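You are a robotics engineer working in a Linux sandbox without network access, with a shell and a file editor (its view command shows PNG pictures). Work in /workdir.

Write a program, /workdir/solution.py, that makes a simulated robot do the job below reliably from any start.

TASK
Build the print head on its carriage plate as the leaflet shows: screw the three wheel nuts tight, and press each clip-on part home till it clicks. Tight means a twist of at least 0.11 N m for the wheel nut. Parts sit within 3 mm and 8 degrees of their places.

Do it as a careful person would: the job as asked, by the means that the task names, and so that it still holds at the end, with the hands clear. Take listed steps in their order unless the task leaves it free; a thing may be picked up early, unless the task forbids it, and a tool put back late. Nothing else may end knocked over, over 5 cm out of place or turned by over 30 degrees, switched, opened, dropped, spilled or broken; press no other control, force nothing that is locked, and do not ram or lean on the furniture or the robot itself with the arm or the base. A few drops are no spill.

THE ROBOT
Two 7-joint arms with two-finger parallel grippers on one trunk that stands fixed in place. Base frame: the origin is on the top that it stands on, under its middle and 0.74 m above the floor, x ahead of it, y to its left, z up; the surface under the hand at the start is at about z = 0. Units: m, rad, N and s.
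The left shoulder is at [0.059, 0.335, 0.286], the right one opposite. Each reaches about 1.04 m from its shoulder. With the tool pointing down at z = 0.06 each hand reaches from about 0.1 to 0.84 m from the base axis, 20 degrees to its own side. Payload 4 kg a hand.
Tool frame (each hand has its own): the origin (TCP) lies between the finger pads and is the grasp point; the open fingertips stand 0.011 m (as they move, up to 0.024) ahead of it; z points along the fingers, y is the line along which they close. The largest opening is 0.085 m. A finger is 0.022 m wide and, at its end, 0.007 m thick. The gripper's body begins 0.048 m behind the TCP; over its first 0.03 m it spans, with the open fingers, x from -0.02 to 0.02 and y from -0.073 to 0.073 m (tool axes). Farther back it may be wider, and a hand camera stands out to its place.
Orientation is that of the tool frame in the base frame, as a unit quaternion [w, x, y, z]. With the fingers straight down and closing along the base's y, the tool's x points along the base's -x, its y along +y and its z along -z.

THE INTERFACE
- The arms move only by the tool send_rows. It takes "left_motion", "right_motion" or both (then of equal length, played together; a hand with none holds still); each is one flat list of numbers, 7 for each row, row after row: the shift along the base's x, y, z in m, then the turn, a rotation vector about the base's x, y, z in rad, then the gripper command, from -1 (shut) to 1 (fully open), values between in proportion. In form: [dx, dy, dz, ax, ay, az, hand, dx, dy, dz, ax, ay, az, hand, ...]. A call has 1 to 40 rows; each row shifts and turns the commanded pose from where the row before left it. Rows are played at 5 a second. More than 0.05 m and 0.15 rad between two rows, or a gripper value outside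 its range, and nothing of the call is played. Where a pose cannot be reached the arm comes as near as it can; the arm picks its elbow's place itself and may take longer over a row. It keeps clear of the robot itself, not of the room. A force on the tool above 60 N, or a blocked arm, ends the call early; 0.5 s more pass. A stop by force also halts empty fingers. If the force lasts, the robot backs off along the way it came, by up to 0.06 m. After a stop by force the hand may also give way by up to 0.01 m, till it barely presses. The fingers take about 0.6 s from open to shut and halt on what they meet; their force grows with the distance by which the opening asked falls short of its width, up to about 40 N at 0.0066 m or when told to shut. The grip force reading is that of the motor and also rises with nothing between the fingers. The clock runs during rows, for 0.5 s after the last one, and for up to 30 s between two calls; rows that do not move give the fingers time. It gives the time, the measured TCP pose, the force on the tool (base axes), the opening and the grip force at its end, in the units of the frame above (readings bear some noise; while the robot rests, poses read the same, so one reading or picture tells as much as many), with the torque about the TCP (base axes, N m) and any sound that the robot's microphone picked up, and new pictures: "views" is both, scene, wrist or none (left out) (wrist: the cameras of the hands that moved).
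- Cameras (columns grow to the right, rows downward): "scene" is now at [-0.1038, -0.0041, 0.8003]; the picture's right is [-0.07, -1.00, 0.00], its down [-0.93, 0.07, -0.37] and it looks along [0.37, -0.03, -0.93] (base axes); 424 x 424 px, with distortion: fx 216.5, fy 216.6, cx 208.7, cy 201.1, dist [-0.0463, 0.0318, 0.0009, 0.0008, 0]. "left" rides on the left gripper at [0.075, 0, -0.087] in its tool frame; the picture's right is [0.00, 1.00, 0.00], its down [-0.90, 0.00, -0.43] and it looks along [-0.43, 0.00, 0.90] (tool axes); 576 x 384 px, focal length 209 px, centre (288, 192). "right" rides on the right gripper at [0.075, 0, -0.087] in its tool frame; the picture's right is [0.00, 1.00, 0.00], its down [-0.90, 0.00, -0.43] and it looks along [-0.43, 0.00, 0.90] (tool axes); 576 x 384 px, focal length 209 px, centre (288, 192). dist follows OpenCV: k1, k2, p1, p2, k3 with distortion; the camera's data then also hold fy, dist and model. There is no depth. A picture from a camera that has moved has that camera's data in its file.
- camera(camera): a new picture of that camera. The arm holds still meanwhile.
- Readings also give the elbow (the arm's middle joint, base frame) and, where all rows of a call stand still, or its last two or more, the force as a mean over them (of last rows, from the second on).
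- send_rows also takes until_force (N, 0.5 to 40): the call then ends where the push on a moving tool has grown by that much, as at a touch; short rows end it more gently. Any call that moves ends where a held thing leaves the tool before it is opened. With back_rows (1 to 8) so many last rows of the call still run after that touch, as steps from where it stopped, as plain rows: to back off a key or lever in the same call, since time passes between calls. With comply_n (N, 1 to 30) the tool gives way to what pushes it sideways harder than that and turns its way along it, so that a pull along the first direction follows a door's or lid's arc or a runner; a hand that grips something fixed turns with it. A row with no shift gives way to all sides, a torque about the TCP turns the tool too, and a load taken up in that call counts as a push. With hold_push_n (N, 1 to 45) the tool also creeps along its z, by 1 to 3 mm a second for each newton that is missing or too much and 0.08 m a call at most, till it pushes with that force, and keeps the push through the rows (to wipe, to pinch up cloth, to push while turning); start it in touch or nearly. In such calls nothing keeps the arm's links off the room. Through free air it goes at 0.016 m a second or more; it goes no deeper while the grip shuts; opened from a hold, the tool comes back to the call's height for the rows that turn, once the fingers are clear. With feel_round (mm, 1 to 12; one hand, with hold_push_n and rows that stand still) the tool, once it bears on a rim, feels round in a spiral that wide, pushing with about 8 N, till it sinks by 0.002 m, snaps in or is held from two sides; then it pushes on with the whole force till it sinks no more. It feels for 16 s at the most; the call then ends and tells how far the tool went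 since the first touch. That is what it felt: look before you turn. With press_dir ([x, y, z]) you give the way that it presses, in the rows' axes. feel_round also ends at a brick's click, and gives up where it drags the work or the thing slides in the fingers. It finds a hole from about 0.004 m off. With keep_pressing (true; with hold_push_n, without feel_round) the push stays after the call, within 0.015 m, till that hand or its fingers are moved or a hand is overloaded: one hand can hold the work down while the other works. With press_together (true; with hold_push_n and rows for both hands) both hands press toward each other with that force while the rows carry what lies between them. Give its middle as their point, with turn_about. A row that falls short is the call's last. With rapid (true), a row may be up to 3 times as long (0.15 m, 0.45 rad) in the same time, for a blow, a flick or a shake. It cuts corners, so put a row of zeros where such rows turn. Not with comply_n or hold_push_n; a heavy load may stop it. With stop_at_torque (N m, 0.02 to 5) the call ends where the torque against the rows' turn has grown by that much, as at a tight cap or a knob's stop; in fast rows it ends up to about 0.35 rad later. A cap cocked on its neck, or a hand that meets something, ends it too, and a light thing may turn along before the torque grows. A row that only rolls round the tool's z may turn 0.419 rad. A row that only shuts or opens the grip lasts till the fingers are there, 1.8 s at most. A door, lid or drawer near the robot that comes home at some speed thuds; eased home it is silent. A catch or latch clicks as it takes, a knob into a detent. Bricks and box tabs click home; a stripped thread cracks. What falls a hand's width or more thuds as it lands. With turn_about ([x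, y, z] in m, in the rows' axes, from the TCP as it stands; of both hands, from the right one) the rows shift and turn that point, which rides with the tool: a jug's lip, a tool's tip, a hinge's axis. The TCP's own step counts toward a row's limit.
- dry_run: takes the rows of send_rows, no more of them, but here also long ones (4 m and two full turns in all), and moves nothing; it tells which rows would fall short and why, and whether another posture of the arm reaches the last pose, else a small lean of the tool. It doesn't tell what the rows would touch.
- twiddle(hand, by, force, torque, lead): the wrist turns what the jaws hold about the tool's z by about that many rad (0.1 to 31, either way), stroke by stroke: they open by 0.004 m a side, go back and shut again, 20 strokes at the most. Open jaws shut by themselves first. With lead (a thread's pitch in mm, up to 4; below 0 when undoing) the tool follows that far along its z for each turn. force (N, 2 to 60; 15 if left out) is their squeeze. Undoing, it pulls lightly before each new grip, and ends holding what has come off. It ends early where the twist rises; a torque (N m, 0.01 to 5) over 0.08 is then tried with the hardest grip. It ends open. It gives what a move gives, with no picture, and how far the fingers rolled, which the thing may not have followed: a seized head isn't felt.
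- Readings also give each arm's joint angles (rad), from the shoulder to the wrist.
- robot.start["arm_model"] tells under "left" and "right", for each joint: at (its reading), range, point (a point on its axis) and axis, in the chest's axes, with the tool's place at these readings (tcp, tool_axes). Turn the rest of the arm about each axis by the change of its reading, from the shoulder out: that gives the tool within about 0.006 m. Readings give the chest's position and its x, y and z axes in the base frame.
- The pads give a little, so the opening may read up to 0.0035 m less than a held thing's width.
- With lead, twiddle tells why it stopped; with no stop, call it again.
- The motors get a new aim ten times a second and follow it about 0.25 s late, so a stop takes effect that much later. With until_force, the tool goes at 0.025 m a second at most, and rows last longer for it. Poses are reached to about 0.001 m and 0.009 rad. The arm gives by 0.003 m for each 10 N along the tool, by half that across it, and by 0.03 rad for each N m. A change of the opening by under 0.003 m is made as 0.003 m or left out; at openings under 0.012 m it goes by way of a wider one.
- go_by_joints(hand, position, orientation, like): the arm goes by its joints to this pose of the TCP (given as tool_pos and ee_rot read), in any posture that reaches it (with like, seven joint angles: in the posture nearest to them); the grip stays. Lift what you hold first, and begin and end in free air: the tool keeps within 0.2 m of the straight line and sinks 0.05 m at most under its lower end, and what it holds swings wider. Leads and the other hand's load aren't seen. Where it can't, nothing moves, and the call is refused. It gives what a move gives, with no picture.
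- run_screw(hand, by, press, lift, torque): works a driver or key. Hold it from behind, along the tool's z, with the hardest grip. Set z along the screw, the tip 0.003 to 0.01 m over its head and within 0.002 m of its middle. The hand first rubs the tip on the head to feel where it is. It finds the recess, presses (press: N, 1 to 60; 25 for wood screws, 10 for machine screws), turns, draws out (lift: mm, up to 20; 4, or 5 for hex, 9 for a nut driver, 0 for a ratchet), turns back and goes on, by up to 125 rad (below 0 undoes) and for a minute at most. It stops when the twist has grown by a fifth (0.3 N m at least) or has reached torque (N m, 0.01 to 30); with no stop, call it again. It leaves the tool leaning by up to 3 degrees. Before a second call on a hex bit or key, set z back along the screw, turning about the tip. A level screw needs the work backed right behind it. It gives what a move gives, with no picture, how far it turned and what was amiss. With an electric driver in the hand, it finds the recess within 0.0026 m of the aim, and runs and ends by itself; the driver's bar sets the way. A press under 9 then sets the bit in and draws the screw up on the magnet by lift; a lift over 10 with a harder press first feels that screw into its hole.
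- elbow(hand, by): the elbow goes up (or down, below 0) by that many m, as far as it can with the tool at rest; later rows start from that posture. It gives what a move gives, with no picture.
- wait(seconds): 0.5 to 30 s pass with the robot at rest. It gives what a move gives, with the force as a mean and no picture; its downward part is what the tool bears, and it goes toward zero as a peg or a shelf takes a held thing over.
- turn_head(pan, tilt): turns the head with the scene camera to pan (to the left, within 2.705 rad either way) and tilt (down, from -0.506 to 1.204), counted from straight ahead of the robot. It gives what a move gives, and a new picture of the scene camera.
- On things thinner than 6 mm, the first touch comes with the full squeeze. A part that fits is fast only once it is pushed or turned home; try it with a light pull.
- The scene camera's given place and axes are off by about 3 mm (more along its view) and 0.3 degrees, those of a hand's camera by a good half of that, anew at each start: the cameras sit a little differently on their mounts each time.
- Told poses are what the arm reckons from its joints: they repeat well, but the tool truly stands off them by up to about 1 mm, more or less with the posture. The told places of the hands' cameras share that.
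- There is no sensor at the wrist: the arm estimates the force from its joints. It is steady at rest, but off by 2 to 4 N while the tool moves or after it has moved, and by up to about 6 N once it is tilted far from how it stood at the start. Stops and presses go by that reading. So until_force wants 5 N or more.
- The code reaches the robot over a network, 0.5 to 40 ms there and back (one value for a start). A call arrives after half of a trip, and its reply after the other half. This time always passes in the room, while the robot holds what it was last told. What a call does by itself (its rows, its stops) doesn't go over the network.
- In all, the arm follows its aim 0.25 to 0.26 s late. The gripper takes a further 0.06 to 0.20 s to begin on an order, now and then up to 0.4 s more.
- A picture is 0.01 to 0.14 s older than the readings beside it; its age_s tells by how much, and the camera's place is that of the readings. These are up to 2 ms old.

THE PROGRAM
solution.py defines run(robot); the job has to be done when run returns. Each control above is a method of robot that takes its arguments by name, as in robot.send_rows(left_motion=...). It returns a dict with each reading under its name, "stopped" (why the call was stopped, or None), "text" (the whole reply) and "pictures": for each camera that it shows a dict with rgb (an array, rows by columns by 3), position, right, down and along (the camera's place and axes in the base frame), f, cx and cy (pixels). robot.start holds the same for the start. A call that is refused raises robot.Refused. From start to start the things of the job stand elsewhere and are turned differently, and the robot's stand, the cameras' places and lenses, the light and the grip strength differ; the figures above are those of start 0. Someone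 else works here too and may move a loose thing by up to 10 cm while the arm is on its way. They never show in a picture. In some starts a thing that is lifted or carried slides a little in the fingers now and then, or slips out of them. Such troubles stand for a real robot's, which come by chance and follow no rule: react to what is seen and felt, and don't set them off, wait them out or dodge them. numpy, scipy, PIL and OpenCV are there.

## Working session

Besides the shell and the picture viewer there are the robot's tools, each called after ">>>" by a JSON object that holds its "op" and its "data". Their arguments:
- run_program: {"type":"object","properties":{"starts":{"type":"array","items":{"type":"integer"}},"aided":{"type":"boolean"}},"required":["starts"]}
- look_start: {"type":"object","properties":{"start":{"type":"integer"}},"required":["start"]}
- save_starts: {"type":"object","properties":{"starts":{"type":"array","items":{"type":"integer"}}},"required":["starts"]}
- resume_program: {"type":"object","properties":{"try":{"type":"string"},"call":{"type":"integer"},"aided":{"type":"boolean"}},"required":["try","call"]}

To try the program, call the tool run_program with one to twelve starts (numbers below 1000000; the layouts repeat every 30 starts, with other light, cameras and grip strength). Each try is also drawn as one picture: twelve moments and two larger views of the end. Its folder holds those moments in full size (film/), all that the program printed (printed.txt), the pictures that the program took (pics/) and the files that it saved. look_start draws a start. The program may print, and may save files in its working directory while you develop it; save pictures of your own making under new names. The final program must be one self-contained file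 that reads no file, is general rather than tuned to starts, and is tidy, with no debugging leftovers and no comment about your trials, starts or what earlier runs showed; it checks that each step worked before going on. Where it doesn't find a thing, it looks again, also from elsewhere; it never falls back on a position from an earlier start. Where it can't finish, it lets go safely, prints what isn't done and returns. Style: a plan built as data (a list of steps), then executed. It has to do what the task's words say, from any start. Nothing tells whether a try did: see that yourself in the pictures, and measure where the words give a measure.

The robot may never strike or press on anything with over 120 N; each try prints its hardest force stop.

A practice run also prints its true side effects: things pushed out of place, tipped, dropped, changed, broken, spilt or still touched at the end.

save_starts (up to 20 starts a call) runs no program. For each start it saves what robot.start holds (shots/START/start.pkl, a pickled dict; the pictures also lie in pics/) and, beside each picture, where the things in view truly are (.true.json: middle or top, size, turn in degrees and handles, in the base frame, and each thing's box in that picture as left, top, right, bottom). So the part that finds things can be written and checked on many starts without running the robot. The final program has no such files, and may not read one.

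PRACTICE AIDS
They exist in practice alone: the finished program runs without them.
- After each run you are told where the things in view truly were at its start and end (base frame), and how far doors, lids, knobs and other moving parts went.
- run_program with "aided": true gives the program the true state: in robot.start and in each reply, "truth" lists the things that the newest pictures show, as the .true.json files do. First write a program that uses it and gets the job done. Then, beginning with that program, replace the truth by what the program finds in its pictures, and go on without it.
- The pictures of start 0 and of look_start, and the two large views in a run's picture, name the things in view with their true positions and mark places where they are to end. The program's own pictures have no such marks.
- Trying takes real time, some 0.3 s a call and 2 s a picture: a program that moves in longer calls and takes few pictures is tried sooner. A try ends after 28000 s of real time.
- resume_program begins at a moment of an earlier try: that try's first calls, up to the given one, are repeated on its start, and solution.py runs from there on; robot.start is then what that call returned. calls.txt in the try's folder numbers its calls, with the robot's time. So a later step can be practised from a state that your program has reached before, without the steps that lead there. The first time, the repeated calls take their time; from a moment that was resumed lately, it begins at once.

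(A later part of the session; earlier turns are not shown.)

```bash
cd /workdir && cat src/c_fit.py src/d_find.py
```

```text
# ---------------------------------------------------------------- laying shapes over pictures

Edges = namedtuple("Edges", "points found across weight")


class View:
    """One picture of a hand's camera, with what stood in the way when it was taken."""

    def __init__(self, picture, arm):
        self.arm, self.tool = arm, arm.tool
        axes = np.array([picture["right"], picture["down"], picture["along"]]).T
        self.told = pose(picture["position"], Rotation.from_matrix(axes).as_matrix())
        self.focal, self.centre = picture["f"], np.array([picture["cx"], picture["cy"]]) - 0.5
        self.rgb = picture["rgb"]
        self.image = cv2.GaussianBlur(self.rgb.astype(np.float32), (0, 0), 0.6)
        self.size = np.array(self.rgb.shape[1::-1])
        self.blinds = [(hand_solid(round(arm.opening / MM)), self.tool)] + [(COLUMN, foot) for foot in arm.feet]

    @property
    def camera(self):
        return self.told @ self.arm.trim

    @cached_property
    def layers(self):
        return Layers(self)

    def project(self, points):
        local = apply(inverse(self.camera), points)
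        return local[..., :2] / np.maximum(local[..., 2:], 0.005) * self.focal + self.centre

    def ray(self, pixels):
        flat = (np.asarray(pixels) - self.centre) / self.focal
        return np.concatenate([flat, np.ones_like(flat[..., :1])], axis=-1) @ self.camera[:3, :3].T

    def on_level(self, pixels, height):
        eye, ray = self.camera[:3, 3], self.ray(pixels)
        return eye + ray * ((height - eye[2]) / np.minimum(ray[..., 2], -1e-3))[..., None]

    def sample(self, pixels, image=None):
        pixels = np.asarray(pixels, np.float32)
        return cv2.remap(self.image if image is None else image, pixels[..., 0], pixels[..., 1], cv2.INTER_LINEAR,
                         borderMode=cv2.BORDER_REPLICATE)

    def shows(self, points, others=()):
        """Which points are in the frame and hidden neither by the hand nor by the other solids."""
        pixels, eye = self.project(points), self.camera[:3, 3]
        shown = ((pixels > 4) & (pixels < self.size - 5)).all(1)
        for solid, frame in [*self.blinds, *others]:
            back = inverse(frame)
            local, source = apply(back, points), apply(back, eye)
            way = unit(source - local)
            near = shown & (norm(np.cross(solid.middle - local, way)) < solid.radius)
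            if near.any():
                shown[near] = ~solid.hides(local[near], source, 0.6 * MM)
        return shown

    def outline(self, shape, frame, others=()):
        """Indices of the shape's edge points that show, and whether each lies on a silhouette."""
        eye = apply(inverse(frame), self.camera[:3, 3])
        way = unit(eye - shape.points)
        left, right = (shape.left * way).sum(1), (shape.right * way).sum(1)
        silhouette = (left > 0) != (right > 0)
        chosen = np.flatnonzero(np.where(shape.rounded, silhouette, np.maximum(left, right) > 0.05))
        chosen = chosen[self.shows(apply(frame, shape.points[chosen]), others)]
        chosen = chosen[~shape.hides(shape.points[chosen], eye)]
        return chosen, silhouette[chosen]

    def edges(self, shape, frame, reach, others=()):
        """The picture's edges within so many pixels of the shape's."""
        chosen, silhouette = self.outline(shape, frame, others)
        if len(chosen) < 3:
            return Edges(np.zeros((0, 3)), np.zeros((0, 2)), np.zeros((0, 2)), np.zeros(0))
        points = shape.points[chosen]
        pixels = self.project(apply(frame, points))
        along = unit(self.project(apply(frame, points + 0.1 * MM * shape.along[chosen])) - pixels)
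        across = along[:, ::-1] * [1, -1]
        steps = np.arange(-reach - 1, reach + 1.01, 0.5)
        lines = pixels[:, None] + steps[:, None] * across[:, None]
        profile = sum(self.sample(lines + aside * along[:, None]) for aside in (-0.8, 0, 0.8)) / 3
        slope = norm(profile[:, 2:] - profile[:, :-2])
        before, here, after = slope[:, :-2], slope[:, 1:-1], slope[:, 2:]
        merit = np.minimum(here, 40 + 0.2 * here) * (here >= before) * (here > after)
        merit *= np.exp(-0.5 * (steps[2:-2] / (0.8 * reach)) ** 2)
        best = np.arange(len(chosen)), merit.argmax(1)
        bend = np.minimum(before[best] - 2 * here[best] + after[best], -1e-6)
        offset = steps[2:-2][best[1]] + 0.5 * np.clip(0.5 * (before[best] - after[best]) / bend, -0.5, 0.5)
        weight = np.clip((here[best] - 5) / 20, 0, 1) * (merit[best] > 0)
        weight *= np.minimum(shape.length[chosen] / (1.3 * MM), 1.5)

        # A crease that runs close beside another edge is blurred into it.
        apart = pixels[None] - pixels[:, None]
        sideways = np.abs((apart * across[:, None]).sum(2))
        beside = (np.abs((apart * along[:, None]).sum(2)) < 1.5) & (sideways > 0.5) & (np.abs(across @ across.T) > 0.8)
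        weight *= np.where(silhouette, 1, np.clip((np.where(beside, sideways, 9).min(1) - 2.5) / 2, 0, 1))
        return Edges(points, pixels + offset[:, None] * across, across, weight)


def spread(shifts, turns):
    """Standard deviations of a pose, from mm and degrees along or about x, y and z."""
    return np.r_[MM * np.broadcast_to(shifts, 3), np.radians(np.broadcast_to(turns, 3))]


def edge_equations(view, frame, edges, reach):
    """Weighted misses in pixels, and how a twist of the shape and one of the camera change them."""
    relative = inverse(view.camera) @ frame
    local = apply(relative, edges.points)
    flat = local[:, :2] / local[:, 2:]
    miss = ((flat * view.focal + view.centre - edges.found) * edges.across).sum(1)
    pull = np.c_[edges.across, -(edges.across * flat).sum(1)] * view.focal / local[:, 2:]
    own = pull @ relative[:3, :3]
    trust = np.sqrt(edges.weight / (1 + (miss / max(0.35, reach / 4)) ** 2)) / max(0.6, reach / 3)
    return (trust * miss, trust[:, None] * np.c_[own, np.cross(edges.points, own)],
            -trust[:, None] * np.c_[pull, np.cross(local, pull)])


def fit(views, shape, guess, doubt, reaches=(4, 3, 2, 1.5, 1.5), others=(), level=False):
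    """The pose near the guess at which the shape's edges lie on those of the pictures.

    The doubt is along the shape's own axes or, with level, along the base's.
    """
    frame = guess
    axes = np.kron(np.eye(2), guess[:3, :3] if level else np.eye(3)) / doubt[:, None]
    for reach in reaches:
        found = [view.edges(shape, frame, reach, others) for view in views]
        for _ in range(2):
            misses, slopes, _ = zip(*(edge_equations(view, frame, edges, reach) for view, edges in zip(views, found)))
            misses, slopes = np.concatenate([*misses, axes @ twist_between(guess, frame)]), np.vstack([*slopes, axes])
            frame = twisted(frame, -np.linalg.solve(slopes.T @ slopes, slopes.T @ misses))
    return frame


def agreement(views, shape, frame, others=()):
    """The share of the shape's edges that the pictures confirm, and how many edge points show."""
    hits = []
    for view in views:
        edges = view.edges(shape, frame, 2, others)
        miss = norm(view.project(apply(frame, edges.points)) - edges.found)
        hits.append(np.minimum(3 * edges.weight, 1) * np.exp(-0.5 * (miss / 0.6) ** 2))
    hits = np.concatenate(hits)
    return (hits.mean() if len(hits) else 0.0), len(hits)


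def calibrate(views, guess, others=()):
    """Finds the plate, and with it how each hand's camera sits on its mount."""
    arms = list(dict.fromkeys(view.arm for view in views))
    doubts = np.concatenate([spread((20, 20, 0.01), (0.05, 0.05, 10))] + [spread(3, 0.4)] * len(arms))
    frame = guess
    for reach in (7, 5, 4, 3, 2, 2, 1.5, 1.5):
        found = [view.edges(PLATE, frame, reach, others) for view in views]
        for _ in range(2):
            off = [twist_between(guess, frame)] + [twist_between(np.eye(4), arm.trim) for arm in arms]
            misses, slopes = [np.concatenate(off) / doubts], [np.diag(1 / doubts)]
            for view, edges in zip(views, found):
                miss, by_plate, by_camera = edge_equations(view, frame, edges, reach)
                misses.append(miss)
                slopes.append(np.hstack([by_plate] + [by_camera * (arm is view.arm) for arm in arms]))
            misses, slopes = np.concatenate(misses), np.vstack(slopes)
            step = -np.linalg.solve(slopes.T @ slopes, slopes.T @ misses).reshape(-1, 6)
            frame = twisted(frame, step[0])
            for arm, twist in zip(arms, step[1:]):
                arm.trim = twisted(arm.trim, twist)
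    return frame


# ---------------------------------------------------------------- finding things by their paints and outlines

# Ranges of hue (degrees), saturation and brightness (1 is the table's).
PAINTS = {"red": (-16, 17, 0.34, 2, 0.2, 9), "orange": (17, 35, 0.53, 2, 0.45, 9), "yellow": (37, 60, 0.52, 2, 0.5, 9),
          "green": (65, 135, 0.3, 2, 0.15, 9), "teal": (125, 193, 0.22, 2, 0.2, 9), "blue": (194, 235, 0.22, 2, 0.25, 9),
          "purple": (255, 340, 0.25, 2, 0.05, 9), "wood": (20, 62, 0.15, 0.6, 0.7, 9), "black": (-99, 399, -1, 2, -1, 0.68),
          "white": (-99, 399, -1, 0.27, 0.7, 9), "metal": (-99, 399, -1, 0.33, 0.4, 9), "grey": (-99, 399, -1, 0.2, 0.72, 1.5),
          "shade": (-99, 399, -1, 0.55, -1, 0.75)}
SIDE_PAINTS = {"grey": "shade"}
PATCH_COLOURS = np.array([(0, 0, 0), (1, 1, 0), (1, 0, 1), (0, 1, 1), (1, 0, 0), (0, 1, 0), (0, 0, 1), (1, 1, 1)] * 2, np.float32)


def table_colour(views):
    pixels = np.concatenate([view.image[:220:4, ::4].reshape(-1, 3) for view in views])
    top = pixels.max(1)
    return np.median(pixels[(top - pixels.min(1) < 0.22 * top) & (top > 50) & (top < 235)], axis=0)


def edge_field(image):
    """Strength and direction of an image's edges, as vectors at the double angle."""
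    across, down = (cv2.Sobel(image, cv2.CV_32F, *order, scale=1 / 8) for order in ((1, 0), (0, 1)))
    total = np.ones((1, 3), np.float32)
    return cv2.merge([cv2.transform(across * across - down * down, total), cv2.transform(2 * across * down, total)])


def fill(image, pixels, value):
    cv2.fillConvexPoly(image, cv2.convexHull(np.round(16 * pixels).astype(np.int32)), value, shift=4)


class Layers:
    """What the search reads from a picture: where it is clear of the hand, its edges and its paints."""

    def __init__(self, view):
        self.view, self.paints = view, {}
        self.hsv = cv2.cvtColor(view.image / view.arm.table_colour, cv2.COLOR_RGB2HSV)
        self.clear = np.pad(np.ones(view.size[::-1] - 4, np.float32), 2)
        for solid, frame in view.blinds:
            for piece in solid.pieces:
                corners = apply(frame, piece.corners)
                if apply(inverse(view.camera), corners)[:, 2].min() > 0.005:
                    fill(self.clear, view.project(corners), 0)
        self.clear = cv2.erode(self.clear, np.ones((3, 3)))
        edges = edge_field(np.log(view.image + 40))
        self.edges = cv2.split(edges * (self.clear / (norm(edges) + 0.055 ** 2))[..., None])

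    def paint(self, name):
        if name not in self.paints:
            ranges, share = np.reshape(PAINTS[name], (3, 2)).tolist(), self.clear
            hue, *others = cv2.split(self.hsv)
            hue = hue - 360 * (hue > 340 + ranges[0][1]).astype(np.float32) if name == "red" else hue
            for values, (low, high), softness in zip([hue, *others], ranges, (6, 0.12, 0.2)):
                share = share * np.clip(np.minimum(values - low, high - values) / softness + 0.5, 0, 1)
            self.paints[name] = share
        return self.paints[name]


def patches(view, shape, frame):
    """The shape as the view would show it, from far to near: pixels around each patch, its paint, if it is lit."""
    eye, up, found = apply(inverse(frame), view.camera[:3, 3]), frame[2, :3], []
    for hull, paint in sorted(zip(shape.hulls, shape.paints), key=lambda pair: -norm(pair[0].points.mean(0) - eye)):
        pixels = view.project(apply(frame, hull.points))
        lit = (hull.equations[:, :3] @ up > 0.8) & (hull.equations @ np.r_[eye, 1] > 0)
        found.append((pixels, SIDE_PAINTS.get(paint, paint), False))
        if lit.any() and np.ptp(hull.equations[lit, :3], axis=0).max() < 0.1:
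            found.append((pixels[hull.simplices[lit].ravel()], paint, True))
    return found + [(view.project(apply(frame, mark.line)), mark.paint, True) for mark in shape.marks
                    if mark.paint and mark.normal @ (eye - mark.line[0]) > 0]


def likeness(view, kind, frame, reach=1):
    """How well the picture shows the part there, give or take so many pixels: a score up to 1, the part's
    clear area in pixels, and the best shift."""
    layers, drawn = view.layers, patches(view, kind.shape, frame)
    pixels = np.vstack([patch[0] for patch in drawn])
    corner, size = np.floor(pixels.min(0)) - 4, np.ceil(np.ptp(pixels, axis=0)).astype(int) + 10
    if size.max() > 250 or (corner + size < 0).any() or (corner > view.size).any():
        return 0.0, 0.0, np.zeros(2)

    def window(layer, margin):
        return cv2.getRectSubPix(layer, tuple((size + 2 * margin).tolist()), tuple(corner + (size - 1) / 2))

    def mean_over(layer, weights):
        return cv2.matchTemplate(window(layer, reach), weights, cv2.TM_CCORR) / (np.abs(weights).sum() + 1e-6)

    looks, stencil = list(dict.fromkeys(patch[1:] for patch in drawn)), np.zeros(size[::-1], np.uint8)
    for patch in drawn:
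        fill(stencil, patch[0] - corner, looks.index(patch[1:]) + 1)
    clear = window(layers.clear, 0)
    area = float(clear[stencil > 0].sum())
    if area < 0.45 * np.count_nonzero(stencil):
        return 0.0, 0.0, np.zeros(2)

    logs, weights = 0, 0
    for paint in {paint for paint, _ in looks} - {"any", "hollow"}:
        mask = clear * np.array([False] + [paint == other for other, _ in looks])[stencil]
        logs = logs + np.sqrt(mask.sum()) * np.log(0.1 + 0.9 * mean_over(layers.paint(paint), mask).clip(0))
        weights += np.sqrt(mask.sum())
    score = np.exp(logs / (weights + 1e-6))
    if kind.paint not in ("grey", "white"):
        near, far = (cv2.dilate(stencil, np.ones((width, width))) > 0 for width in (3, 9))
        score *= 1 - 0.8 * mean_over(layers.paint(kind.paint), clear * (far & ~near))
    lines = edge_field(cv2.GaussianBlur(PATCH_COLOURS[stencil], (0, 0), 0.6)) * clear[..., None]
    score *= np.clip(sum(mean_over(layers.edges[k], lines[..., k].copy()) * np.abs(lines[..., k]).sum() for k in (0, 1))
                     / (norm(lines).sum() + 1e-6), 0, 1)
    _, best, _, where = cv2.minMaxLoc(score)
    return best, area, np.array(where) - reach


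def hollow_evidence(view, mark, frame):
    """From 1, if a dark hollow shows where the mark has it, to -1, if that face is plain; 0 if it is out of sight."""
    middle = mark.line[:-1].mean(0)
    rim = np.vstack([mark.line[1:], (mark.line[1:] + mark.line[:-1]) / 2]) - middle
    inner, outer = apply(frame, middle + 0.4 * rim), apply(frame, middle + rim + 1.4 * MM * unit(rim))
    way = view.camera[:3, 3] - inner[0]
    facing = unit(way) @ frame[:3, :3] @ mark.normal
    if facing < 0.28 or norm(way) > 0.35 or not view.shows(outer).all():
        return 0.0
    dark, light = (np.percentile(view.sample(view.project(points)[None]).max(2), share) + 5
                   for points, share in ((inner, 60), (outer, 35)))
    return min(1, 2 * facing) * np.clip(np.log(light / dark) / 0.15 - 1, -1, 1)


def score_of(views, kind, frame):
    """How well the pictures together show the part there."""
    scores, areas, _ = zip(*(likeness(view, kind, frame) for view in views))
    return np.average(scores, weights=np.add(areas, 1e-6))


def level_grid(step):
    """Points on the table top, as far as the arms reach."""
    x, y = np.meshgrid(np.arange(0, 0.62, step), np.arange(-0.6, 0.6, step), indexing="ij")
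    return np.dstack([x, y, np.full_like(x, PLATE_TOP)])


def find_board(views):
    """The rough frame of the wooden board with the pale plate on it, or None."""
    step = 4 * MM
    grid = level_grid(step)
    wood, seen = 0, 0
    for view in views:
        pixels, weight = view.project(grid), norm(grid - view.camera[:3, 3]) ** -3
        wood = wood + weight * view.sample(pixels, view.layers.paint("wood"))
        seen = seen + weight * view.sample(pixels, view.layers.clear)
    wood = np.pad((2 * wood - seen) / (seen + 1), 60).astype(np.float32)
    offsets = step * np.dstack([*np.mgrid[-102:103, -102:103], np.zeros((205, 205))])
    found = []
    for yaw in np.radians(np.arange(0, 360, 3)):
        gaps = BOARD.gaps(offsets.reshape(-1, 3) @ turn(yaw * UP) - 4 * MM * UP)
        pattern = np.select([gaps[:, -1] < MM, gaps[:, 0] < MM, gaps[:, 0] < 20 * MM], [-3, 1, -2]).astype(np.float32)
        _, best, _, where = cv2.minMaxLoc(cv2.matchTemplate(wood, pattern.reshape(205, 205), cv2.TM_CCORR))
        found.append((best / np.abs(pattern).sum(), yaw, grid[0, 0] + step * np.array([where[1] + 42, where[0] + 42, 0])))
    score, yaw, place = max(found, key=lambda entry: entry[0])
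    return pose(place) @ spin(z=yaw) if score > 0.5 else None


def ground(board, points):
    """The height of the board, or else of the table, under each point."""
    local, height = apply(inverse(board), points), np.zeros(len(points))
    for piece in BOARD.pieces:
        low, high = piece.corners.min(0) + 0.8 * MM, piece.corners.max(0) - 0.8 * MM * (1 - UP)
        over = ((local[:, :2] > low[:2]) & (local[:, :2] < high[:2])).all(1)
        height[over] = np.maximum(height[over], PLATE_TOP + high[2])
    return height


def behind_leaflet(board, points):
    """How far each point lies behind the leaflet's face."""
    local = apply(inverse(board), points)
    return (local[..., 1] - LEAFLET_FOOT - LEAFLET_LEAN * points[..., 2]) / np.hypot(1, LEAFLET_LEAN)


def rests(kind):
    """Turns that lay a part on each of its different sides, the upright one first."""
    sides = [(0, 0), (0, 1)] + [(2, 0)] * (not kind.two_sided) + [(1, 0)] * (kind.turns in (1, 2))
    return [spin(x * np.pi / 2, y * np.pi / 2) for x, y in sides + [(-1, 0), (0, -1)] * (kind.turns == 1)]


def turned_about(frame, point, rotation):
    return pose(point) @ pose(rotation=rotation) @ pose(-point) @ frame


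def laid_level(shape, frame, board):
    """The frame with its nearest axis upright, on the ground that most of the shape lies over."""
    axis = np.abs(frame[2, :3]).argmax()
    upward = frame[:3, axis] * np.sign(frame[2, axis])
    frame = turned_about(frame, apply(frame, shape.middle), turn(unit(np.cross(upward, UP)) * np.arccos(min(1, upward[2]))))
    height = np.percentile(ground(board, apply(frame, shape.cloud[::5])), 40, method="lower")
    return shift(z=height - apply(frame, shape.corners)[:, 2].min()) @ frame


def settled(shape, frame, board):
    """The frame after the shape has sunk and tipped as far as the ground lets it."""
    points, middle = apply(frame, np.vstack([shape.corners, shape.cloud])), apply(frame, shape.middle)
    rise, x, y = linprog([1, 0, 0], -np.c_[np.ones(len(points)), (points - middle)[:, :2]],
                         points[:, 2] - ground(board, points), bounds=[(None, None), (-0.35, 0.35), (-0.35, 0.35)]).x
    return shift(z=rise) @ turned_about(frame, middle, turn([y, -x, 0]))


@dataclass(eq=False)
class Part:
    kind: Kind
    frame: np.ndarray
    score: float
    views: list                 # pictures of it since it last moved

    @property
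    def place(self):
        return apply(self.frame, self.kind.shape.middle)

    def overlaps(self, other):
        return other.kind.shape.gaps(apply(inverse(other.frame), self.place[None])).min() < 4 * MM or norm(self.place - other.place) < 9 * MM


def measured(views, kind, frame, board):
    """The part, fitted to the nearest pictures of it: lying level or, if that fits better, tipped."""
    shape, place = kind.shape, apply(frame, kind.shape.middle)
    every = sorted((view for view in views if view.shows(apply(frame, shape.cloud[::9])).mean() > 0.6),
                   key=lambda view: norm(view.camera[:3, 3] - place))[:6]
    views = every[:3]
    if not views:
        return Part(kind, frame, 0.0, [])
    level = laid_level(shape, frame, board)
    level = fit(views, shape, level, spread((4, 4, 0.1), (0.1, 0.1, 8)), (3, 2, 1.5), level=True)
    options, tipped = [(level, 0.0)], settled(shape, level, board)
    if norm(twist_between(level, tipped) * [1, 1, 1, 0.03, 0.03, 0.03]) > 1.5 * MM:
        options += [(fit(views, shape, start, spread((4, 4, 2), 8), (5, 4, 3, 2, 1.5), level=True), 0.025)
                    for start in (frame, tipped)]
    score, frame = max(((score_of(views, kind, option) - oddness, option) for option, oddness in options), key=lambda entry: entry[0])
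    hollows = sum(hollow_evidence(view, mark, frame) for view in every for mark in shape.marks if mark.paint == "hollow")
    return Part(kind, frame, score * (1 + 0.25 * np.clip(hollows, -1, 1) - 0.1 * (frame[2, 2] < 0.7)), every)


def seeds(views, kind, board):
    """Spots with the part's paint and with edges in several directions, as (view, pixel, point); first
    those that most pictures agree on."""
    step, found, total, weights = 2.5 * MM, [], 0, 1e-3
    grid = level_grid(step) + (kind.painted[:, 2].mean() - 4 * MM) * UP
    width = np.sort(np.ptp(kind.painted, axis=0))[1] / 3 / step
    for view in views:
        pixels, layers = view.project(grid), view.layers
        clear, paint, edges, across, aslant = (
            cv2.GaussianBlur(view.sample(pixels, layer) * (behind_leaflet(board, grid) < 0), (0, 0), width)
            for layer in (layers.clear, layers.paint(kind.paint), np.hypot(*layers.edges), *layers.edges))
        strength = np.sqrt(paint) * (edges - np.hypot(across, aslant))
        weight = clear * np.minimum(1, 0.28 / norm(grid - view.camera[:3, 3])) ** 2
        highest = cv2.dilate(strength, np.ones((7, 7)))
        peaks = np.argwhere((strength >= highest) & (strength > 0.05) & (weight > 0.1))
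        found += [(strength[at] * weight[at], at, view, pixels[at]) for at in map(tuple, peaks)]
        total, weights = total + weight * highest, weights + weight
    found.sort(key=lambda seed: -np.sqrt(seed[0]) * total[seed[1]] / weights[seed[1]])
    return [(view, pixel, grid[at]) for _, at, view, pixel in found]


def slope_under(board, point, radius):
    """The turn that lays something this wide along the ground, as where it lies across the board's edge."""
    offsets = np.vstack([circle(share * radius, 0) for share in (0.3, 0.6, 0.9)])
    _, x, y = np.linalg.lstsq(np.c_[np.ones(len(offsets)), offsets[:, :2]], ground(board, point + offsets), rcond=None)[0]
    return np.clip([y, -x, 0], -0.3, 0.3)


def part_at(views, view, pixel, kind, board, enough=1.0):
    """The pose in which the part best explains the spot of paint at that pixel.

    Its other sides are not tried once one of them scores enough."""
    shape, painted, guesses = kind.shape, (kind.painted.min(0) + kind.painted.max(0)) / 2, []
    point = view.on_level(pixel, PLATE_TOP)
    reach = int(np.ceil((4 * MM + 0.4 * shape.radius) * view.focal / norm(point - view.camera[:3, 3])))
    slope = slope_under(board, point, shape.radius)
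    for rest in rests(kind):
        rest = laid_level(shape, pose(point) @ rest @ pose(-painted), board)
        turns = kind.turns if abs(rest[2, 2]) > 0.7 else 1
        for tilt in [0 * slope] + [slope] * int(norm(slope) > 0.1 and shape.radius > 20 * MM):
            spot, tries = view.on_level(pixel, apply(rest, painted)[2] + 0.015 * norm(tilt)), []
            for yaw in np.radians(range(0, 360 // turns if turns else 1, 12 if turns > 1 else 15)):
                frame = pose(spot, turn(tilt) @ turn(yaw * UP) @ rest[:3, :3]) @ pose(-painted)
                score, _, pixels = likeness(view, kind, frame, reach)
                tries.append((score, pose(view.on_level(pixel + pixels, spot[2]) - spot) @ frame))
            guesses += sorted(tries, key=lambda entry: -entry[0])[:3]
        best = max(score for score, _ in guesses)
        if best < 0.12 or best > enough:
            break
    parts = [measured(views, kind, frame, board) for score, frame in guesses if score > max(0.2, 0.8 * best)]
    return max(parts, key=lambda part: part.score, default=None)


SURE = 0.3      # the least score of a part that is really there


def search(views, kind, board, known, wanted, on_plate=False):
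    """Up to so many parts of that kind which the pictures show besides the known ones."""
    tried, parts = [], []
    for view, pixel, point in seeds(views, kind, board):
        sure = [part for part in parts if part.score > SURE + 0.08]
        if len(sure) >= wanted or len(tried) >= 10 + 2 * wanted:
            break
        line = np.array([view.on_level(pixel, height) for height in np.arange(0.003, 0.06, 0.005)])
        if (sum(norm(point - other) < 15 * MM for other in tried) > 1
                or not on_plate and BOARD.gaps(apply(inverse(board), line))[:, -1].min() < 3 * MM
                or any(part.kind.shape.gaps(apply(inverse(part.frame), line)).min() < MM for part in known + sure)):
            continue
        tried.append(point)
        part = part_at(views, view, pixel, kind, board, SURE + 0.12)
        if part and part.score > SURE and not any(part.overlaps(other) for other in known):
            ranked = sorted(parts + [part], key=lambda part: -part.score)
            parts = [part for k, part in enumerate(ranked) if not any(part.overlaps(other) for other in ranked[:k])]
    return parts[:wanted]
```

```bash
cd /workdir && cat src/e_arm.py dev/x2.py dev/x3.py dev/xlib.py dev/off.py dev/b7.py
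```

```text
# ---------------------------------------------------------------- the arms

DOWN = pose(rotation=np.diag([-1.0, 1.0, -1.0]))
WIDEST = 0.085


def pointing_down(x, y, z, yaw):
    """The tool upright; its camera stands on the side that the yaw points away from."""
    return shift(x, y, z) @ spin(z=yaw) @ DOWN


class Chain:
    """Kinematics of one arm, kept to postures with the elbow straight up."""

    def __init__(self, model, chest):
        self.rest = np.array(model["at"])
        self.points, self.axes = np.array(model["point"]) + chest, unit(np.array(model["axis"]))
        self.low, self.high = np.array(model["range"]).T
        self.tool = pose(np.array(model["tcp"]) + chest, Rotation.from_matrix(np.array(model["tool_axes"]).T).as_matrix())
        self.shoulder = self.points[1]
        self.wrist_length = (self.tool[:3, 3] - self.points[5]) @ self.tool[:3, 2]

    def forward(self, joints):
        """The tool's pose, and a point and the direction of each joint's axis."""
        rotation, offset, points, axes = np.eye(3), np.zeros(3), [], []
        for point, axis, step in zip(self.points, self.axes, turn(self.axes * (joints - self.rest)[:, None])):
            points.append(rotation @ point + offset)
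            axes.append(rotation @ axis)
            rotation, offset = rotation @ step, offset + rotation @ (point - step @ point)
        return pose(offset, rotation) @ self.tool, np.array(points), np.array(axes)

    def bearing(self, tool):
        wrist = tool[:3, 3] - self.wrist_length * tool[:3, 2] - self.shoulder
        return np.arctan2(wrist[1], wrist[0])

    def _settle(self, tool, joints):
        for _ in range(25):
            reached, points, axes = self.forward(joints)
            miss = np.r_[tool[:3, 3] - reached[:3, 3], 0.3 * turn_of(tool @ inverse(reached)), -0.3 * joints[2]]
            if np.abs(miss).max() < 5e-4:
                return wrap(joints)
            slopes = np.vstack([np.cross(axes, reached[:3, 3] - points).T, 0.3 * axes.T, 0.3 * np.eye(7)[2]])
            step = np.linalg.solve(slopes.T @ slopes + 1e-4 * np.eye(7), slopes.T @ miss)
            joints = joints + step / max(1, np.abs(step).max() / 0.6)
        return None

    def solve(self, tool, margin=0.04):
        """Joint angles for a pose of the tool, or None."""
        joints = np.array([self.bearing(tool) * self.axes[0, 2], 0.6, 0, 1.8, 0, 0.8, 0])
        reached = self.forward(joints)[0]
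        axes = reached[:3, :3].T @ tool[:3, :3]
        joints[6] = np.arctan2(axes[1, 0] - axes[0, 1], axes[0, 0] + axes[1, 1]) * np.sign(self.axes[6] @ self.tool[:3, 2])
        joints = self._settle(tool, joints)
        if joints is not None and abs(joints[4]) > np.pi / 2:
            joints = wrap(joints * [1, 1, 1, 1, 1, -1, 1] + np.pi * np.array([0, 0, 0, 0, 1, 0, 1]))
        if joints is None or (joints < self.low + margin).any() or (joints > self.high - margin).any():
            return None
        return joints


class Arm:
    """One arm with its gripper and camera."""

    def __init__(self, robot, side):
        self.robot, self.side, self.reply = robot, side, robot.start
        self.chain = Chain(robot.start["arm_model"][side], np.array(robot.start["chest position"]))
        self.trim = np.eye(4)
        self.asked = WIDEST
        self.aim = self.tool
        self.clicks = 0

    def reading(self, name):
        return np.array(self.reply[f"{self.side}_{name}"])

    @property
    def tool(self):
        w, x, y, z = self.reading("ee_rot")
        return pose(self.reading("tool_pos"), Rotation.from_quat([x, y, z, w]).as_matrix())

    @property
    def opening(self):
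        return float(self.reading("grip_width"))

    def call(self, control, **arguments):
        self.reply = getattr(self.robot, control)(**arguments)
        self.aim = self.tool
        self.clicks += self.reply["text"].count("snap")
        return self.reply["stopped"]

    def look(self):
        return View(self.robot.camera(camera=self.side)["pictures"][self.side], self)

    def follow(self, path, opening=None, pace=0.04, roll=0.145, pause=0, **options):
        """Sends the tool through the poses; tells why it stopped early, or None.

        Rows count from the commanded pose, about which the readings scatter; `aim` keeps track of it.
        """
        self.asked = self.asked if opening is None else min(opening, WIDEST)
        grip, rows, poses = 2 * self.asked / WIDEST - 1, [], [self.aim]
        for target in path:
            step = np.r_[target[:3, 3] - poses[-1][:3, 3], turn_of(target @ inverse(poses[-1]))]
            count = max(1, int(np.ceil(max(norm(step[:3]) / pace, norm(step[3:]) / roll))))
            for _ in range(count):
                rows.append([*(step / count), grip])
                poses.append(pose(poses[-1][:3, 3] + step[:3] / count, turn(step[3:] / count) @ poses[-1][:3, :3]))
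        rows, poses = rows + [[0] * 6 + [grip]] * pause, poses[1:] + poses[-1:] * pause
        for first in range(0, len(rows), 40):
            stopped = self.call("send_rows", **{f"{self.side}_motion": np.ravel(rows[first:first + 40]).tolist()}, **options)
            if stopped:
                return stopped
        miss = twist_between(poses[-1], self.tool)
        if norm(miss[:3]) < 2.5 * MM and norm(miss[3:]) < 0.03:
            self.aim = twisted(poses[-1], 0.2 * miss)
        return None

    def grip(self, opening):
        return self.follow([self.aim], opening)

    def route(self, start, goal, ends):
        """Poses from start to goal on a straight line, turning as the joints would."""
        count = max(2, int(np.ceil(max(norm(goal[:3, 3] - start[:3, 3]) / 0.035, np.abs(ends[1] - ends[0]).max() / 0.1))))
        path = []
        for share in np.arange(1, count) / count:
            swung = self.chain.forward(ends[0] + share * (ends[1] - ends[0]))[0]
            step = pose(start[:3, 3] + share * (goal[:3, 3] - start[:3, 3]), swung[:3, :3])
            out = (step[:3, 3] - self.chain.wrist_length * step[:3, 2] - self.chain.shoulder)[:2]
            step[:2, 3] += unit(out) * max(0, min(0.29, norm(out) + 0.6 * min(share, 1 - share)) - norm(out))
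            step[:3, :3] = turn((self.chain.bearing(step) - self.chain.bearing(swung)) * UP) @ step[:3, :3]
            path.append(step)
        return path + [goal]

    def travel(self, goal, opening=None):
        """Goes through free air to the goal."""
        ends = self.reading("joint angles"), self.chain.solve(goal)
        return self.follow(self.route(self.aim, goal, ends), opening, pause=1)

    def swing(self, goal):
        """Goes to the goal by the joints, which also sets the elbow straight up."""
        x, y, z, w = Rotation.from_matrix(goal[:3, :3]).as_quat().tolist()
        self.call("go_by_joints", hand=self.side, position=goal[:3, 3].tolist(), orientation=[w, x, y, z],
                  like=self.chain.solve(goal).tolist())
import time
def run(robot):
    t0=time.time()
    A={s:Arm(robot,s) for s in('left','right')}; sg={'left':1,'right':-1}
    park=lambda a: pointing_down(0.36,0.42*sg[a.side],0.2,np.pi)
    for a in A.values(): a.swing(park(a))
    T={}; PP={}
    def note(ts):
        for t in ts:
            if not any(norm(np.array(t['centre'])-u['centre'])<0.003 for u in T.get(t['name'],[])): T.setdefault(t['name'],[]).append(t)
    note(robot.start['truth'])
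    for a in A.values():
        V=[]; note(snap(a,'park').truth)
        for k in (-1,0,1):
            a.travel(pointing_down(0.318,0.005,0.09+0.03*abs(k),np.pi+k*1.5+0.4*sg[a.side]*-1)); V.append(snap(a,'plate')); note(V[-1].truth)
        a.travel(park(a))
        P=PP[a]=calibrate(V,shift(0.318,0.005,PLATE_TOP)@spin(z=-np.pi/2)); print('plate',show(P),show(a.trim),agreement(V,PLATE,P))
    print({k:len(v) for k,v in T.items()})
    jobs=[(SPACER,(*s,0),0,3,0) for s in STUDS]+[(WHEEL,(*s,10),0,3,0) for s in STUDS]+[(NUT,(*s,20.5),0,4,0) for s in STUDS[2:]]
    jobs+=[(SADDLE,(0,-36.7,0),0,3,1),(HOT_END,(0,-38.6,7),0,3,1),(CLAMP,(0,-17.1,24),0,2.5,1),(SHROUD,(0,-43,0),0,5,1),(FAN,(0,-43,35.5),0,2.5,1),(GUARD,(0,-43,41),0,2.5,1),
           (BLOWER,(50,-40,0),1,3,1),(PROBE,(-50,-40,0),0,-1,1),(BELT_GRIP,(-56,16,0),1,2,1),(BELT_GRIP,(56,16,0),1,2,1)]
    jobs=jobs[:6]+jobs[7:]+jobs[6:7]
    placed=[]; cur=None
    for kind,seat,hi,depth,clip in jobs:
      try:
        t=T[NAMES[kind.name]].pop(0); X=tpose(kind,t); sh=kind.shape; key=kind.name.replace(' ','')
        h=kind.handles[hi]; pt=h.point.copy()
        if kind is BLOWER: pt[0]=0.0195
        best=None
        for a in A.values():
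          S=PP[a]@shift(*(MM*np.array(seat)))
          if kind.turns==0: X=pose(X[:3,3],S[:3,:3])
          for k in range(max(kind.turns,1)):
            Xk=X@spin(z=2*np.pi*k/max(kind.turns,1))
            for fl in(0,np.pi):
                G=pose(pt)@spin(z=np.arctan2(h.axis[1],h.axis[0])-np.pi/2+fl)@DOWN@shift(z=depth*MM-fingertip(h.width))
                q=[a.chain.solve(F@G) for F in(Xk,S)]
                if any(x is None for x in q): continue
                c=max(abs(x[6]) for x in q)+3*(a.side!=('left' if X[1,3]>0.03 else 'right'))
                if best is None or c<best[0]: best=c,Xk,G,a
        _,X,G,a=best; P=PP[a]; S=P@shift(*(MM*np.array(seat)))
        if cur is not None and cur is not a: cur.travel(park(cur))
        cur=a; others=[(s_,P@f) for s_,f in placed]
        print('=====',kind.name,a.side,'t',a.reply['time_s'],round(time.time()-t0))
        for att in range(3):
            a.travel(shift(z=0.07)@X@G,h.width+0.014); v=snap(a,key+'_pre')
            tt=min([u for u in v.truth if u['name']==t['name']] or [t],key=lambda u:norm(np.array(u['centre'])-t['centre']))
            if norm(np.array(tt['centre'])-t['centre'])<0.002: break
            print('moved',tt); X=pose(np.array(tt['centre'])-t['centre'])@X; t=tt
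        rd=spread((2,2,0.1),(0.1,0.1,0.01 if kind.turns==0 else 4))
        X1=fit([v],sh,X,rd); print('fit',show(inverse(X)@X1),agreement([v],sh,X1))
        st=a.follow([X1@G],pace=0.02,pause=1)
        v2=snap(a,key+'_at'); X2=fit([v2],sh,X1,rd); print('at',st,show(inverse(X1)@X2),agreement([v2],sh,X2))
        a.grip(0); print('width',a.opening,a.reading('grip_force'))
        H0=inverse(a.tool)@X2; H0[1,3]=0
        a.follow([shift(z=0.07)@X1@G]); 
        top=(STUD_HEIGHT-seat[2]+3 if not clip else 9 if kind not in(HOT_END,SHROUD) else 26)*MM
        a.travel(shift(z=0.07-seat[2]*MM*0.5)@S@G); a.follow([shift(z=top+0.003)@S@G],pause=1)
        v=snap(a,key+'_hover',P=P,H0=H0)
        H=inverse(a.tool)@fit([v],sh,a.tool@H0,spread((1,1,0.15),(2,2,0.01 if kind.turns==0 else 2)))
        P1=fit([v],PLATE,P,spread((1,1,0.01),(0.01,0.01,0.3)),(2,1.5,1.5),others=others+[(sh,a.tool@H)])
        print('hand',show(inverse(H0)@H),agreement([v],sh,a.tool@H),'plate',show(inverse(P)@P1),agreement([v],PLATE,P1,others+[(sh,a.tool@H)]))
        S=P1@shift(*(MM*np.array(seat)))
        goal=S@G
        if kind.turns: goal=goal@spin(z=-turn_of(G@H)[2]*-1)
        c=apply(goal@H,sh.middle)-apply(S,sh.middle); goal[:3,3]-=c
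        a.follow([shift(z=top)@goal])
        def rep(tag,st): print('  ',tag,st and st[:12],'rel',(a.tool[:3,3]-goal[:3,3])/MM,'F',a.reading('ft_force'),'t',a.reply['time_s'],'clicks',a.clicks)
        rep('hover',None)
        rep('touch',a.follow([shift(z=-0.012)@goal],pace=0.003,until_force=6))
        v=snap(a,key+'_touch',P=P)
        if clip:
            a.clicks=0
            for f in (10,17,24,31,40):
                rep(f'push{f}',a.follow([shift(z=-0.02)@a.aim],pace=0.002,until_force=f))
                if a.clicks: break
            else:
                a.follow([a.aim],pause=15,hold_push_n=25,feel_round=3); rep('feel',None); print(extra(a))
        if kind is NUT:
            base=a.aim.copy(); q=a.reading('joint angles'); print(q)
            sgn=np.sign(a.chain.axes[6]@a.chain.tool[:3,2]); ang=0; z=0
            def roll(to,dz,opening):
                n=int(np.ceil(abs(to-roll.at)/0.41)); path=[shift(z=roll.z+dz*k/n)@base@spin(z=roll.at+(to-roll.at)*k/n) for k in range(1,n+1)]
                st=a.follow(path,opening,roll=0.415); roll.at=to; roll.z+=dz; print('   roll',st,a.reply['time_s'],round(time.time()-t0),a.reading('joint angles'),(a.tool[:3,3]-goal[:3,3])/MM,a.reading('ft_force'),a.reading('moment'),a.opening)
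            roll.at=0; roll.z=-0.0005; mid=-q[6]*sgn
            roll(mid+2.7,-0.8*MM*(mid+2.7)/6.28,0.018)
            for k in range(4):
                a.grip(0.029); roll(mid-2.7,0,None); a.grip(0.018); roll(mid+2.7,-0.8*MM*5.4/6.28,None)
            snap(a,'nut_mid',P=P)
            for k in range(3):
                st=a.call('twiddle',hand=a.side,by=31,force=15,torque=0.16,lead=0.8); rep('twiddle',st); print(extra(a),round(time.time()-t0))
                if st: break
        a.grip(h.width+0.008); a.follow([shift(z=0.06)@a.aim],pause=1); v=snap(a,key+'_done',P=P)
        F=fit([v],sh,S,spread((2,2,3),(2,2,0.01 if kind.turns==0 else 2)),others=others); print('final',show(inverse(P)@F),agreement([v],sh,F,others))
        tt=min([u for u in v.truth if u['name']==t['name']] or [t],key=lambda u:norm(np.array(u['centre'])[:2]-S[:2,3])); print('truth',tt['centre'],tt['foot_top_z'],tt['tilt'],tt['yaw'])
        placed.append((sh,shift(*(MM*np.array(seat)))))
      except Exception as e:
        import traceback; traceback.print_exc(); print('EXC',repr(e)); cur.grip(0.05); cur.follow([shift(z=0.06)@cur.aim])
    cur.travel(park(cur)); print('\n'*3+'.'*3000)
def run(robot):
    A={s:Arm(robot,s) for s in('left','right')}; sg={'left':1,'right':-1}
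    park=lambda a: pointing_down(0.36,0.40*sg[a.side],0.17,np.pi)
    def st(a,tag): print(a.side,tag,a.reply['time_s'],a.reading('joint angles'),a.reading('elbow'),round(norm(a.tool[:3,3]-goal[:3,3])/MM,1))
    for a in A.values():
        goal=park(a); s=a.travel(goal); st(a,'park '+str(s)); a.call('elbow',hand=a.side,by=0.2); st(a,'elbow '+extra(a))
    for a in A.values():
        s=sg[a.side]; plate=None
        for k,goal in enumerate([pointing_down(0.34,s*0.36,0.17,np.pi)@spin(y=-0.35),pointing_down(0.42,s*0.36,0.17,np.pi),pointing_down(0.42,s*0.11,0.17,np.pi),pointing_down(0.24,s*0.08,0.17,np.pi),pointing_down(0.16,-s*0.08,0.17,np.pi-s*np.pi/2)]):
            r=a.travel(goal); st(a,f'v{k} {r}'); v=snap(a,f's{k}')
            plate=next((t for t in v.truth if t['name']=='carriage plate'),plate)
        if plate:
            for k in (1,0,-1):
                goal=pointing_down(*plate['centre'][:2],0.09+0.03*abs(k),np.pi-s*(k*1.5+0.6)); r=a.travel(goal); st(a,f'p{k} {r}'); snap(a,'plate')
        goal=park(a); a.travel(goal); st(a,'park')
    print('done')

import pickle
np.set_printoptions(precision=2,suppress=True,linewidth=170)
NAMES={'spacer':'wheel spacer','wheel':'carriage wheel','nut':'wheel nut','saddle':'hot end saddle','hot end':'hot end','clamp':'hot end clamp','shroud':'fan shroud','fan':'hot end fan','guard':'fan guard','blower':'part blower','probe':'bed probe','belt grip':'belt grip'}
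CNT=[0]
def snap(a,tag,**kw):
    o=a.robot.camera(camera=a.side); v=View(o['pictures'][a.side],a); r={k:x for k,x in {**a.reply,**o}.items() if k not in('arm_model',)}
    pickle.dump(dict(reply=r,side=a.side,trim=a.trim,**kw),open(f'{CNT[0]:03d}_{tag}.pkl','wb')); CNT[0]+=1
    v.truth=o.get('truth',[]); return v
def tpose(kind,t):
    return pose(t['centre'])@spin(z=np.radians(t['yaw']))@pose(-kind.shape.middle)
def show(T): return np.r_[T[:3,3]/MM,np.degrees(turn_of(T))]
def extra(a): 
    skip=('left_','right_','time_s','chest','head','truth','pictures')
    return ' | '.join(l for l in a.reply['text'].split('\n') if l and not l.startswith(skip))[:420]
import glob,pickle,time,sys,os
for f in sorted(glob.glob('/workdir/src/*.py')): exec(open(f).read())
np.set_printoptions(precision=2,suppress=True,linewidth=170)
class FakeArm(Arm):
    def __init__(s,side): s.side=side; s.trim=np.eye(4); s.feet=[shift(0.06,0.33),shift(0.06,-0.33)]
ARMS={s:FakeArm(s) for s in('left','right')}
def LV(f,arms=ARMS):
    d=pickle.load(open(f,'rb')); a=arms[d['side']]; a.reply=d['reply']; v=View(d['reply']['pictures'][d['side']],a); v.d=d; v.truth=d['reply'].get('truth',[]); return v
def show(T): return np.r_[T[:3,3]/MM,np.degrees(turn_of(T))]
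def overlay(v,items,c=None,r=None,n=420,occ=(),dots=True):
    sh,T=items[0]
    c=apply(T,sh.middle) if c is None else c; r=r or sh.radius*1.15; u=v.project(c); h=r/apply(inverse(v.camera),c)[2]*v.focal*1.1
    sc=n/(2*h); A=np.array([[sc,0,n/2-u[0]*sc],[0,sc,n/2-u[1]*sc]])
    im=cv2.warpAffine(v.rgb,A,(n,n),flags=cv2.INTER_CUBIC)[:,:,::-1].copy()
    for k,(sh,T) in enumerate(items if dots else []):
        for p in v.project(apply(T,sh.points[v.outline(sh,T,list(occ)+items[:k]+items[k+1:])[0]]))@A[:,:2].T+A[:,2]: cv2.circle(im,(int(p[0]*16),int(p[1]*16)),16,(255,0,255),-1,cv2.LINE_AA,4)
    return im
def sheet(ims,cols,out='v.png'):
    ims=list(ims)
    while len(ims)%cols: ims.append(np.zeros_like(ims[0]))
    cv2.imwrite(out,np.vstack([np.hstack(ims[i:i+cols]) for i in range(0,len(ims),cols)]))
import json
NAMES={'spacer':'wheel spacer','wheel':'carriage wheel','nut':'wheel nut','saddle':'hot end saddle','hot end':'hot end','clamp':'hot end clamp','shroud':'fan shroud','fan':'hot end fan','guard':'fan guard','blower':'part blower','probe':'bed probe','belt grip':'belt grip'}
ALL=[SPACER,WHEEL,NUT,SADDLE,HOT_END,CLAMP,SHROUD,FAN,GUARD,BLOWER,PROBE,BELT_GRIP]
BYNAME={NAMES[k.name]:k for k in ALL}
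S12=[0,3,7,10,14,15,17,19,23,27,28,29]
def tpose(kind,t): return pose(t['centre'])@spin(z=np.radians(t['yaw']))@pose(-kind.shape.middle)
def survey(s,pat='*_s[0-9].pkl'): return [LV(f) for f in sorted(glob.glob(f'/workdir/runs/012_start{s}/'+pat))]
def truths(V):
    T=[]
    for v in V:
        for t in v.truth:
            if not any(u['name']==t['name'] and norm(np.array(t['centre'])-u['centre'])<0.003 for u in T): T.append(t)
    return T
def load(s,pat='*.pkl'):
    V=survey(s,pat)
    for side,a in ARMS.items():
        a.trim=np.eye(4); a.table_colour=table_colour([v for v in V if v.arm is a][:5])
    class J: pass
    js=[]
    for f in glob.glob(f'/workdir/shots/{s%30}/pics/*.true.json'): j=J(); j.truth=json.load(open(f))['things']; js.append(j)
    T=truths(V+js)
    if not any(t['name']=='carriage plate' for t in T): T.append(dict(name='carriage plate',centre=[0,0,0]))
    return V,T
def loadrun(R):
    fs=sorted(glob.glob(R+'/*.pkl')); V=[LV(f) for f in fs]
    for v,f in zip(V,fs): v.tag=os.path.basename(f)[4:-4]
    P={}
    for side,a in ARMS.items():
        a.trim=np.eye(4); a.table_colour=table_colour([v for v in V if v.arm is a][:4])
        W=[v for v in V if v.arm is a and v.tag=='plate']; P[side]=calibrate(W,shift(0.318,0.005,PLATE_TOP)@spin(z=-np.pi/2))
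    return V,P
KEY={k.name.replace(' ',''):k for k in ALL}
exec(open('dev/off.py').read())
ORDER=[SADDLE,GUARD,PROBE,NUT,BLOWER,FAN,CLAMP,HOT_END,SPACER,WHEEL,SHROUD,BELT_GRIP]; CNT={SPACER:3,WHEEL:3,NUT:3,BELT_GRIP:2}
for s in map(int,sys.argv[1:]):
    V,T=load(s); t0=time.time()
    B=find_board(V); t=[t for t in T if t['name']=='carriage plate'][0]; print('==',s,end='')
    W=[v for v in V if norm(v.tool[:2,3]-B[:2,3])<0.01]; 
    B=calibrate(V,B)
    known=[]
    for k in ORDER:
        t0=time.time(); ps=search(V,k,B,known,CNT.get(k,1)); out=[]; n=0
        for p in ps:
            if any(p.overlaps(o) for o in known): continue
            ts=[t for t in T if BYNAME.get(t['name']) is k]; t=min(ts,key=lambda t:norm(p.place-t['centre'])) if ts else None
            d=norm(p.place-t['centre'])/MM if t else 999; tilt=np.degrees(np.arccos(np.clip(p.frame[2,2],-1,1)))
            if d<8:
                e=wrap(np.radians(t['yaw']-np.degrees(np.arctan2(p.frame[1,0],p.frame[0,0])))*k.turns)/max(k.turns,1)
                out.append(f"{p.score:.2f}"+(f"(d{d:.1f} y{np.degrees(e):.0f} t{tilt:.0f}/{t['tilt']})" if d>3 or abs(e)>0.06 or abs(tilt-t['tilt'])>3 or tilt>3 else ''))
            else: out.append(f"X{p.score:.2f}@{p.place[0]:.2f},{p.place[1]:.2f}")
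            n+=1
            if n<=CNT.get(k,1): known.append(p)
        print('',k.name[:3],f'[{time.time()-t0:.0f}]'*(time.time()-t0>3),' '.join(out[:CNT.get(k,1)+2]),'MISSING' if n<CNT.get(k,1) else '',end=';')
    print()
```

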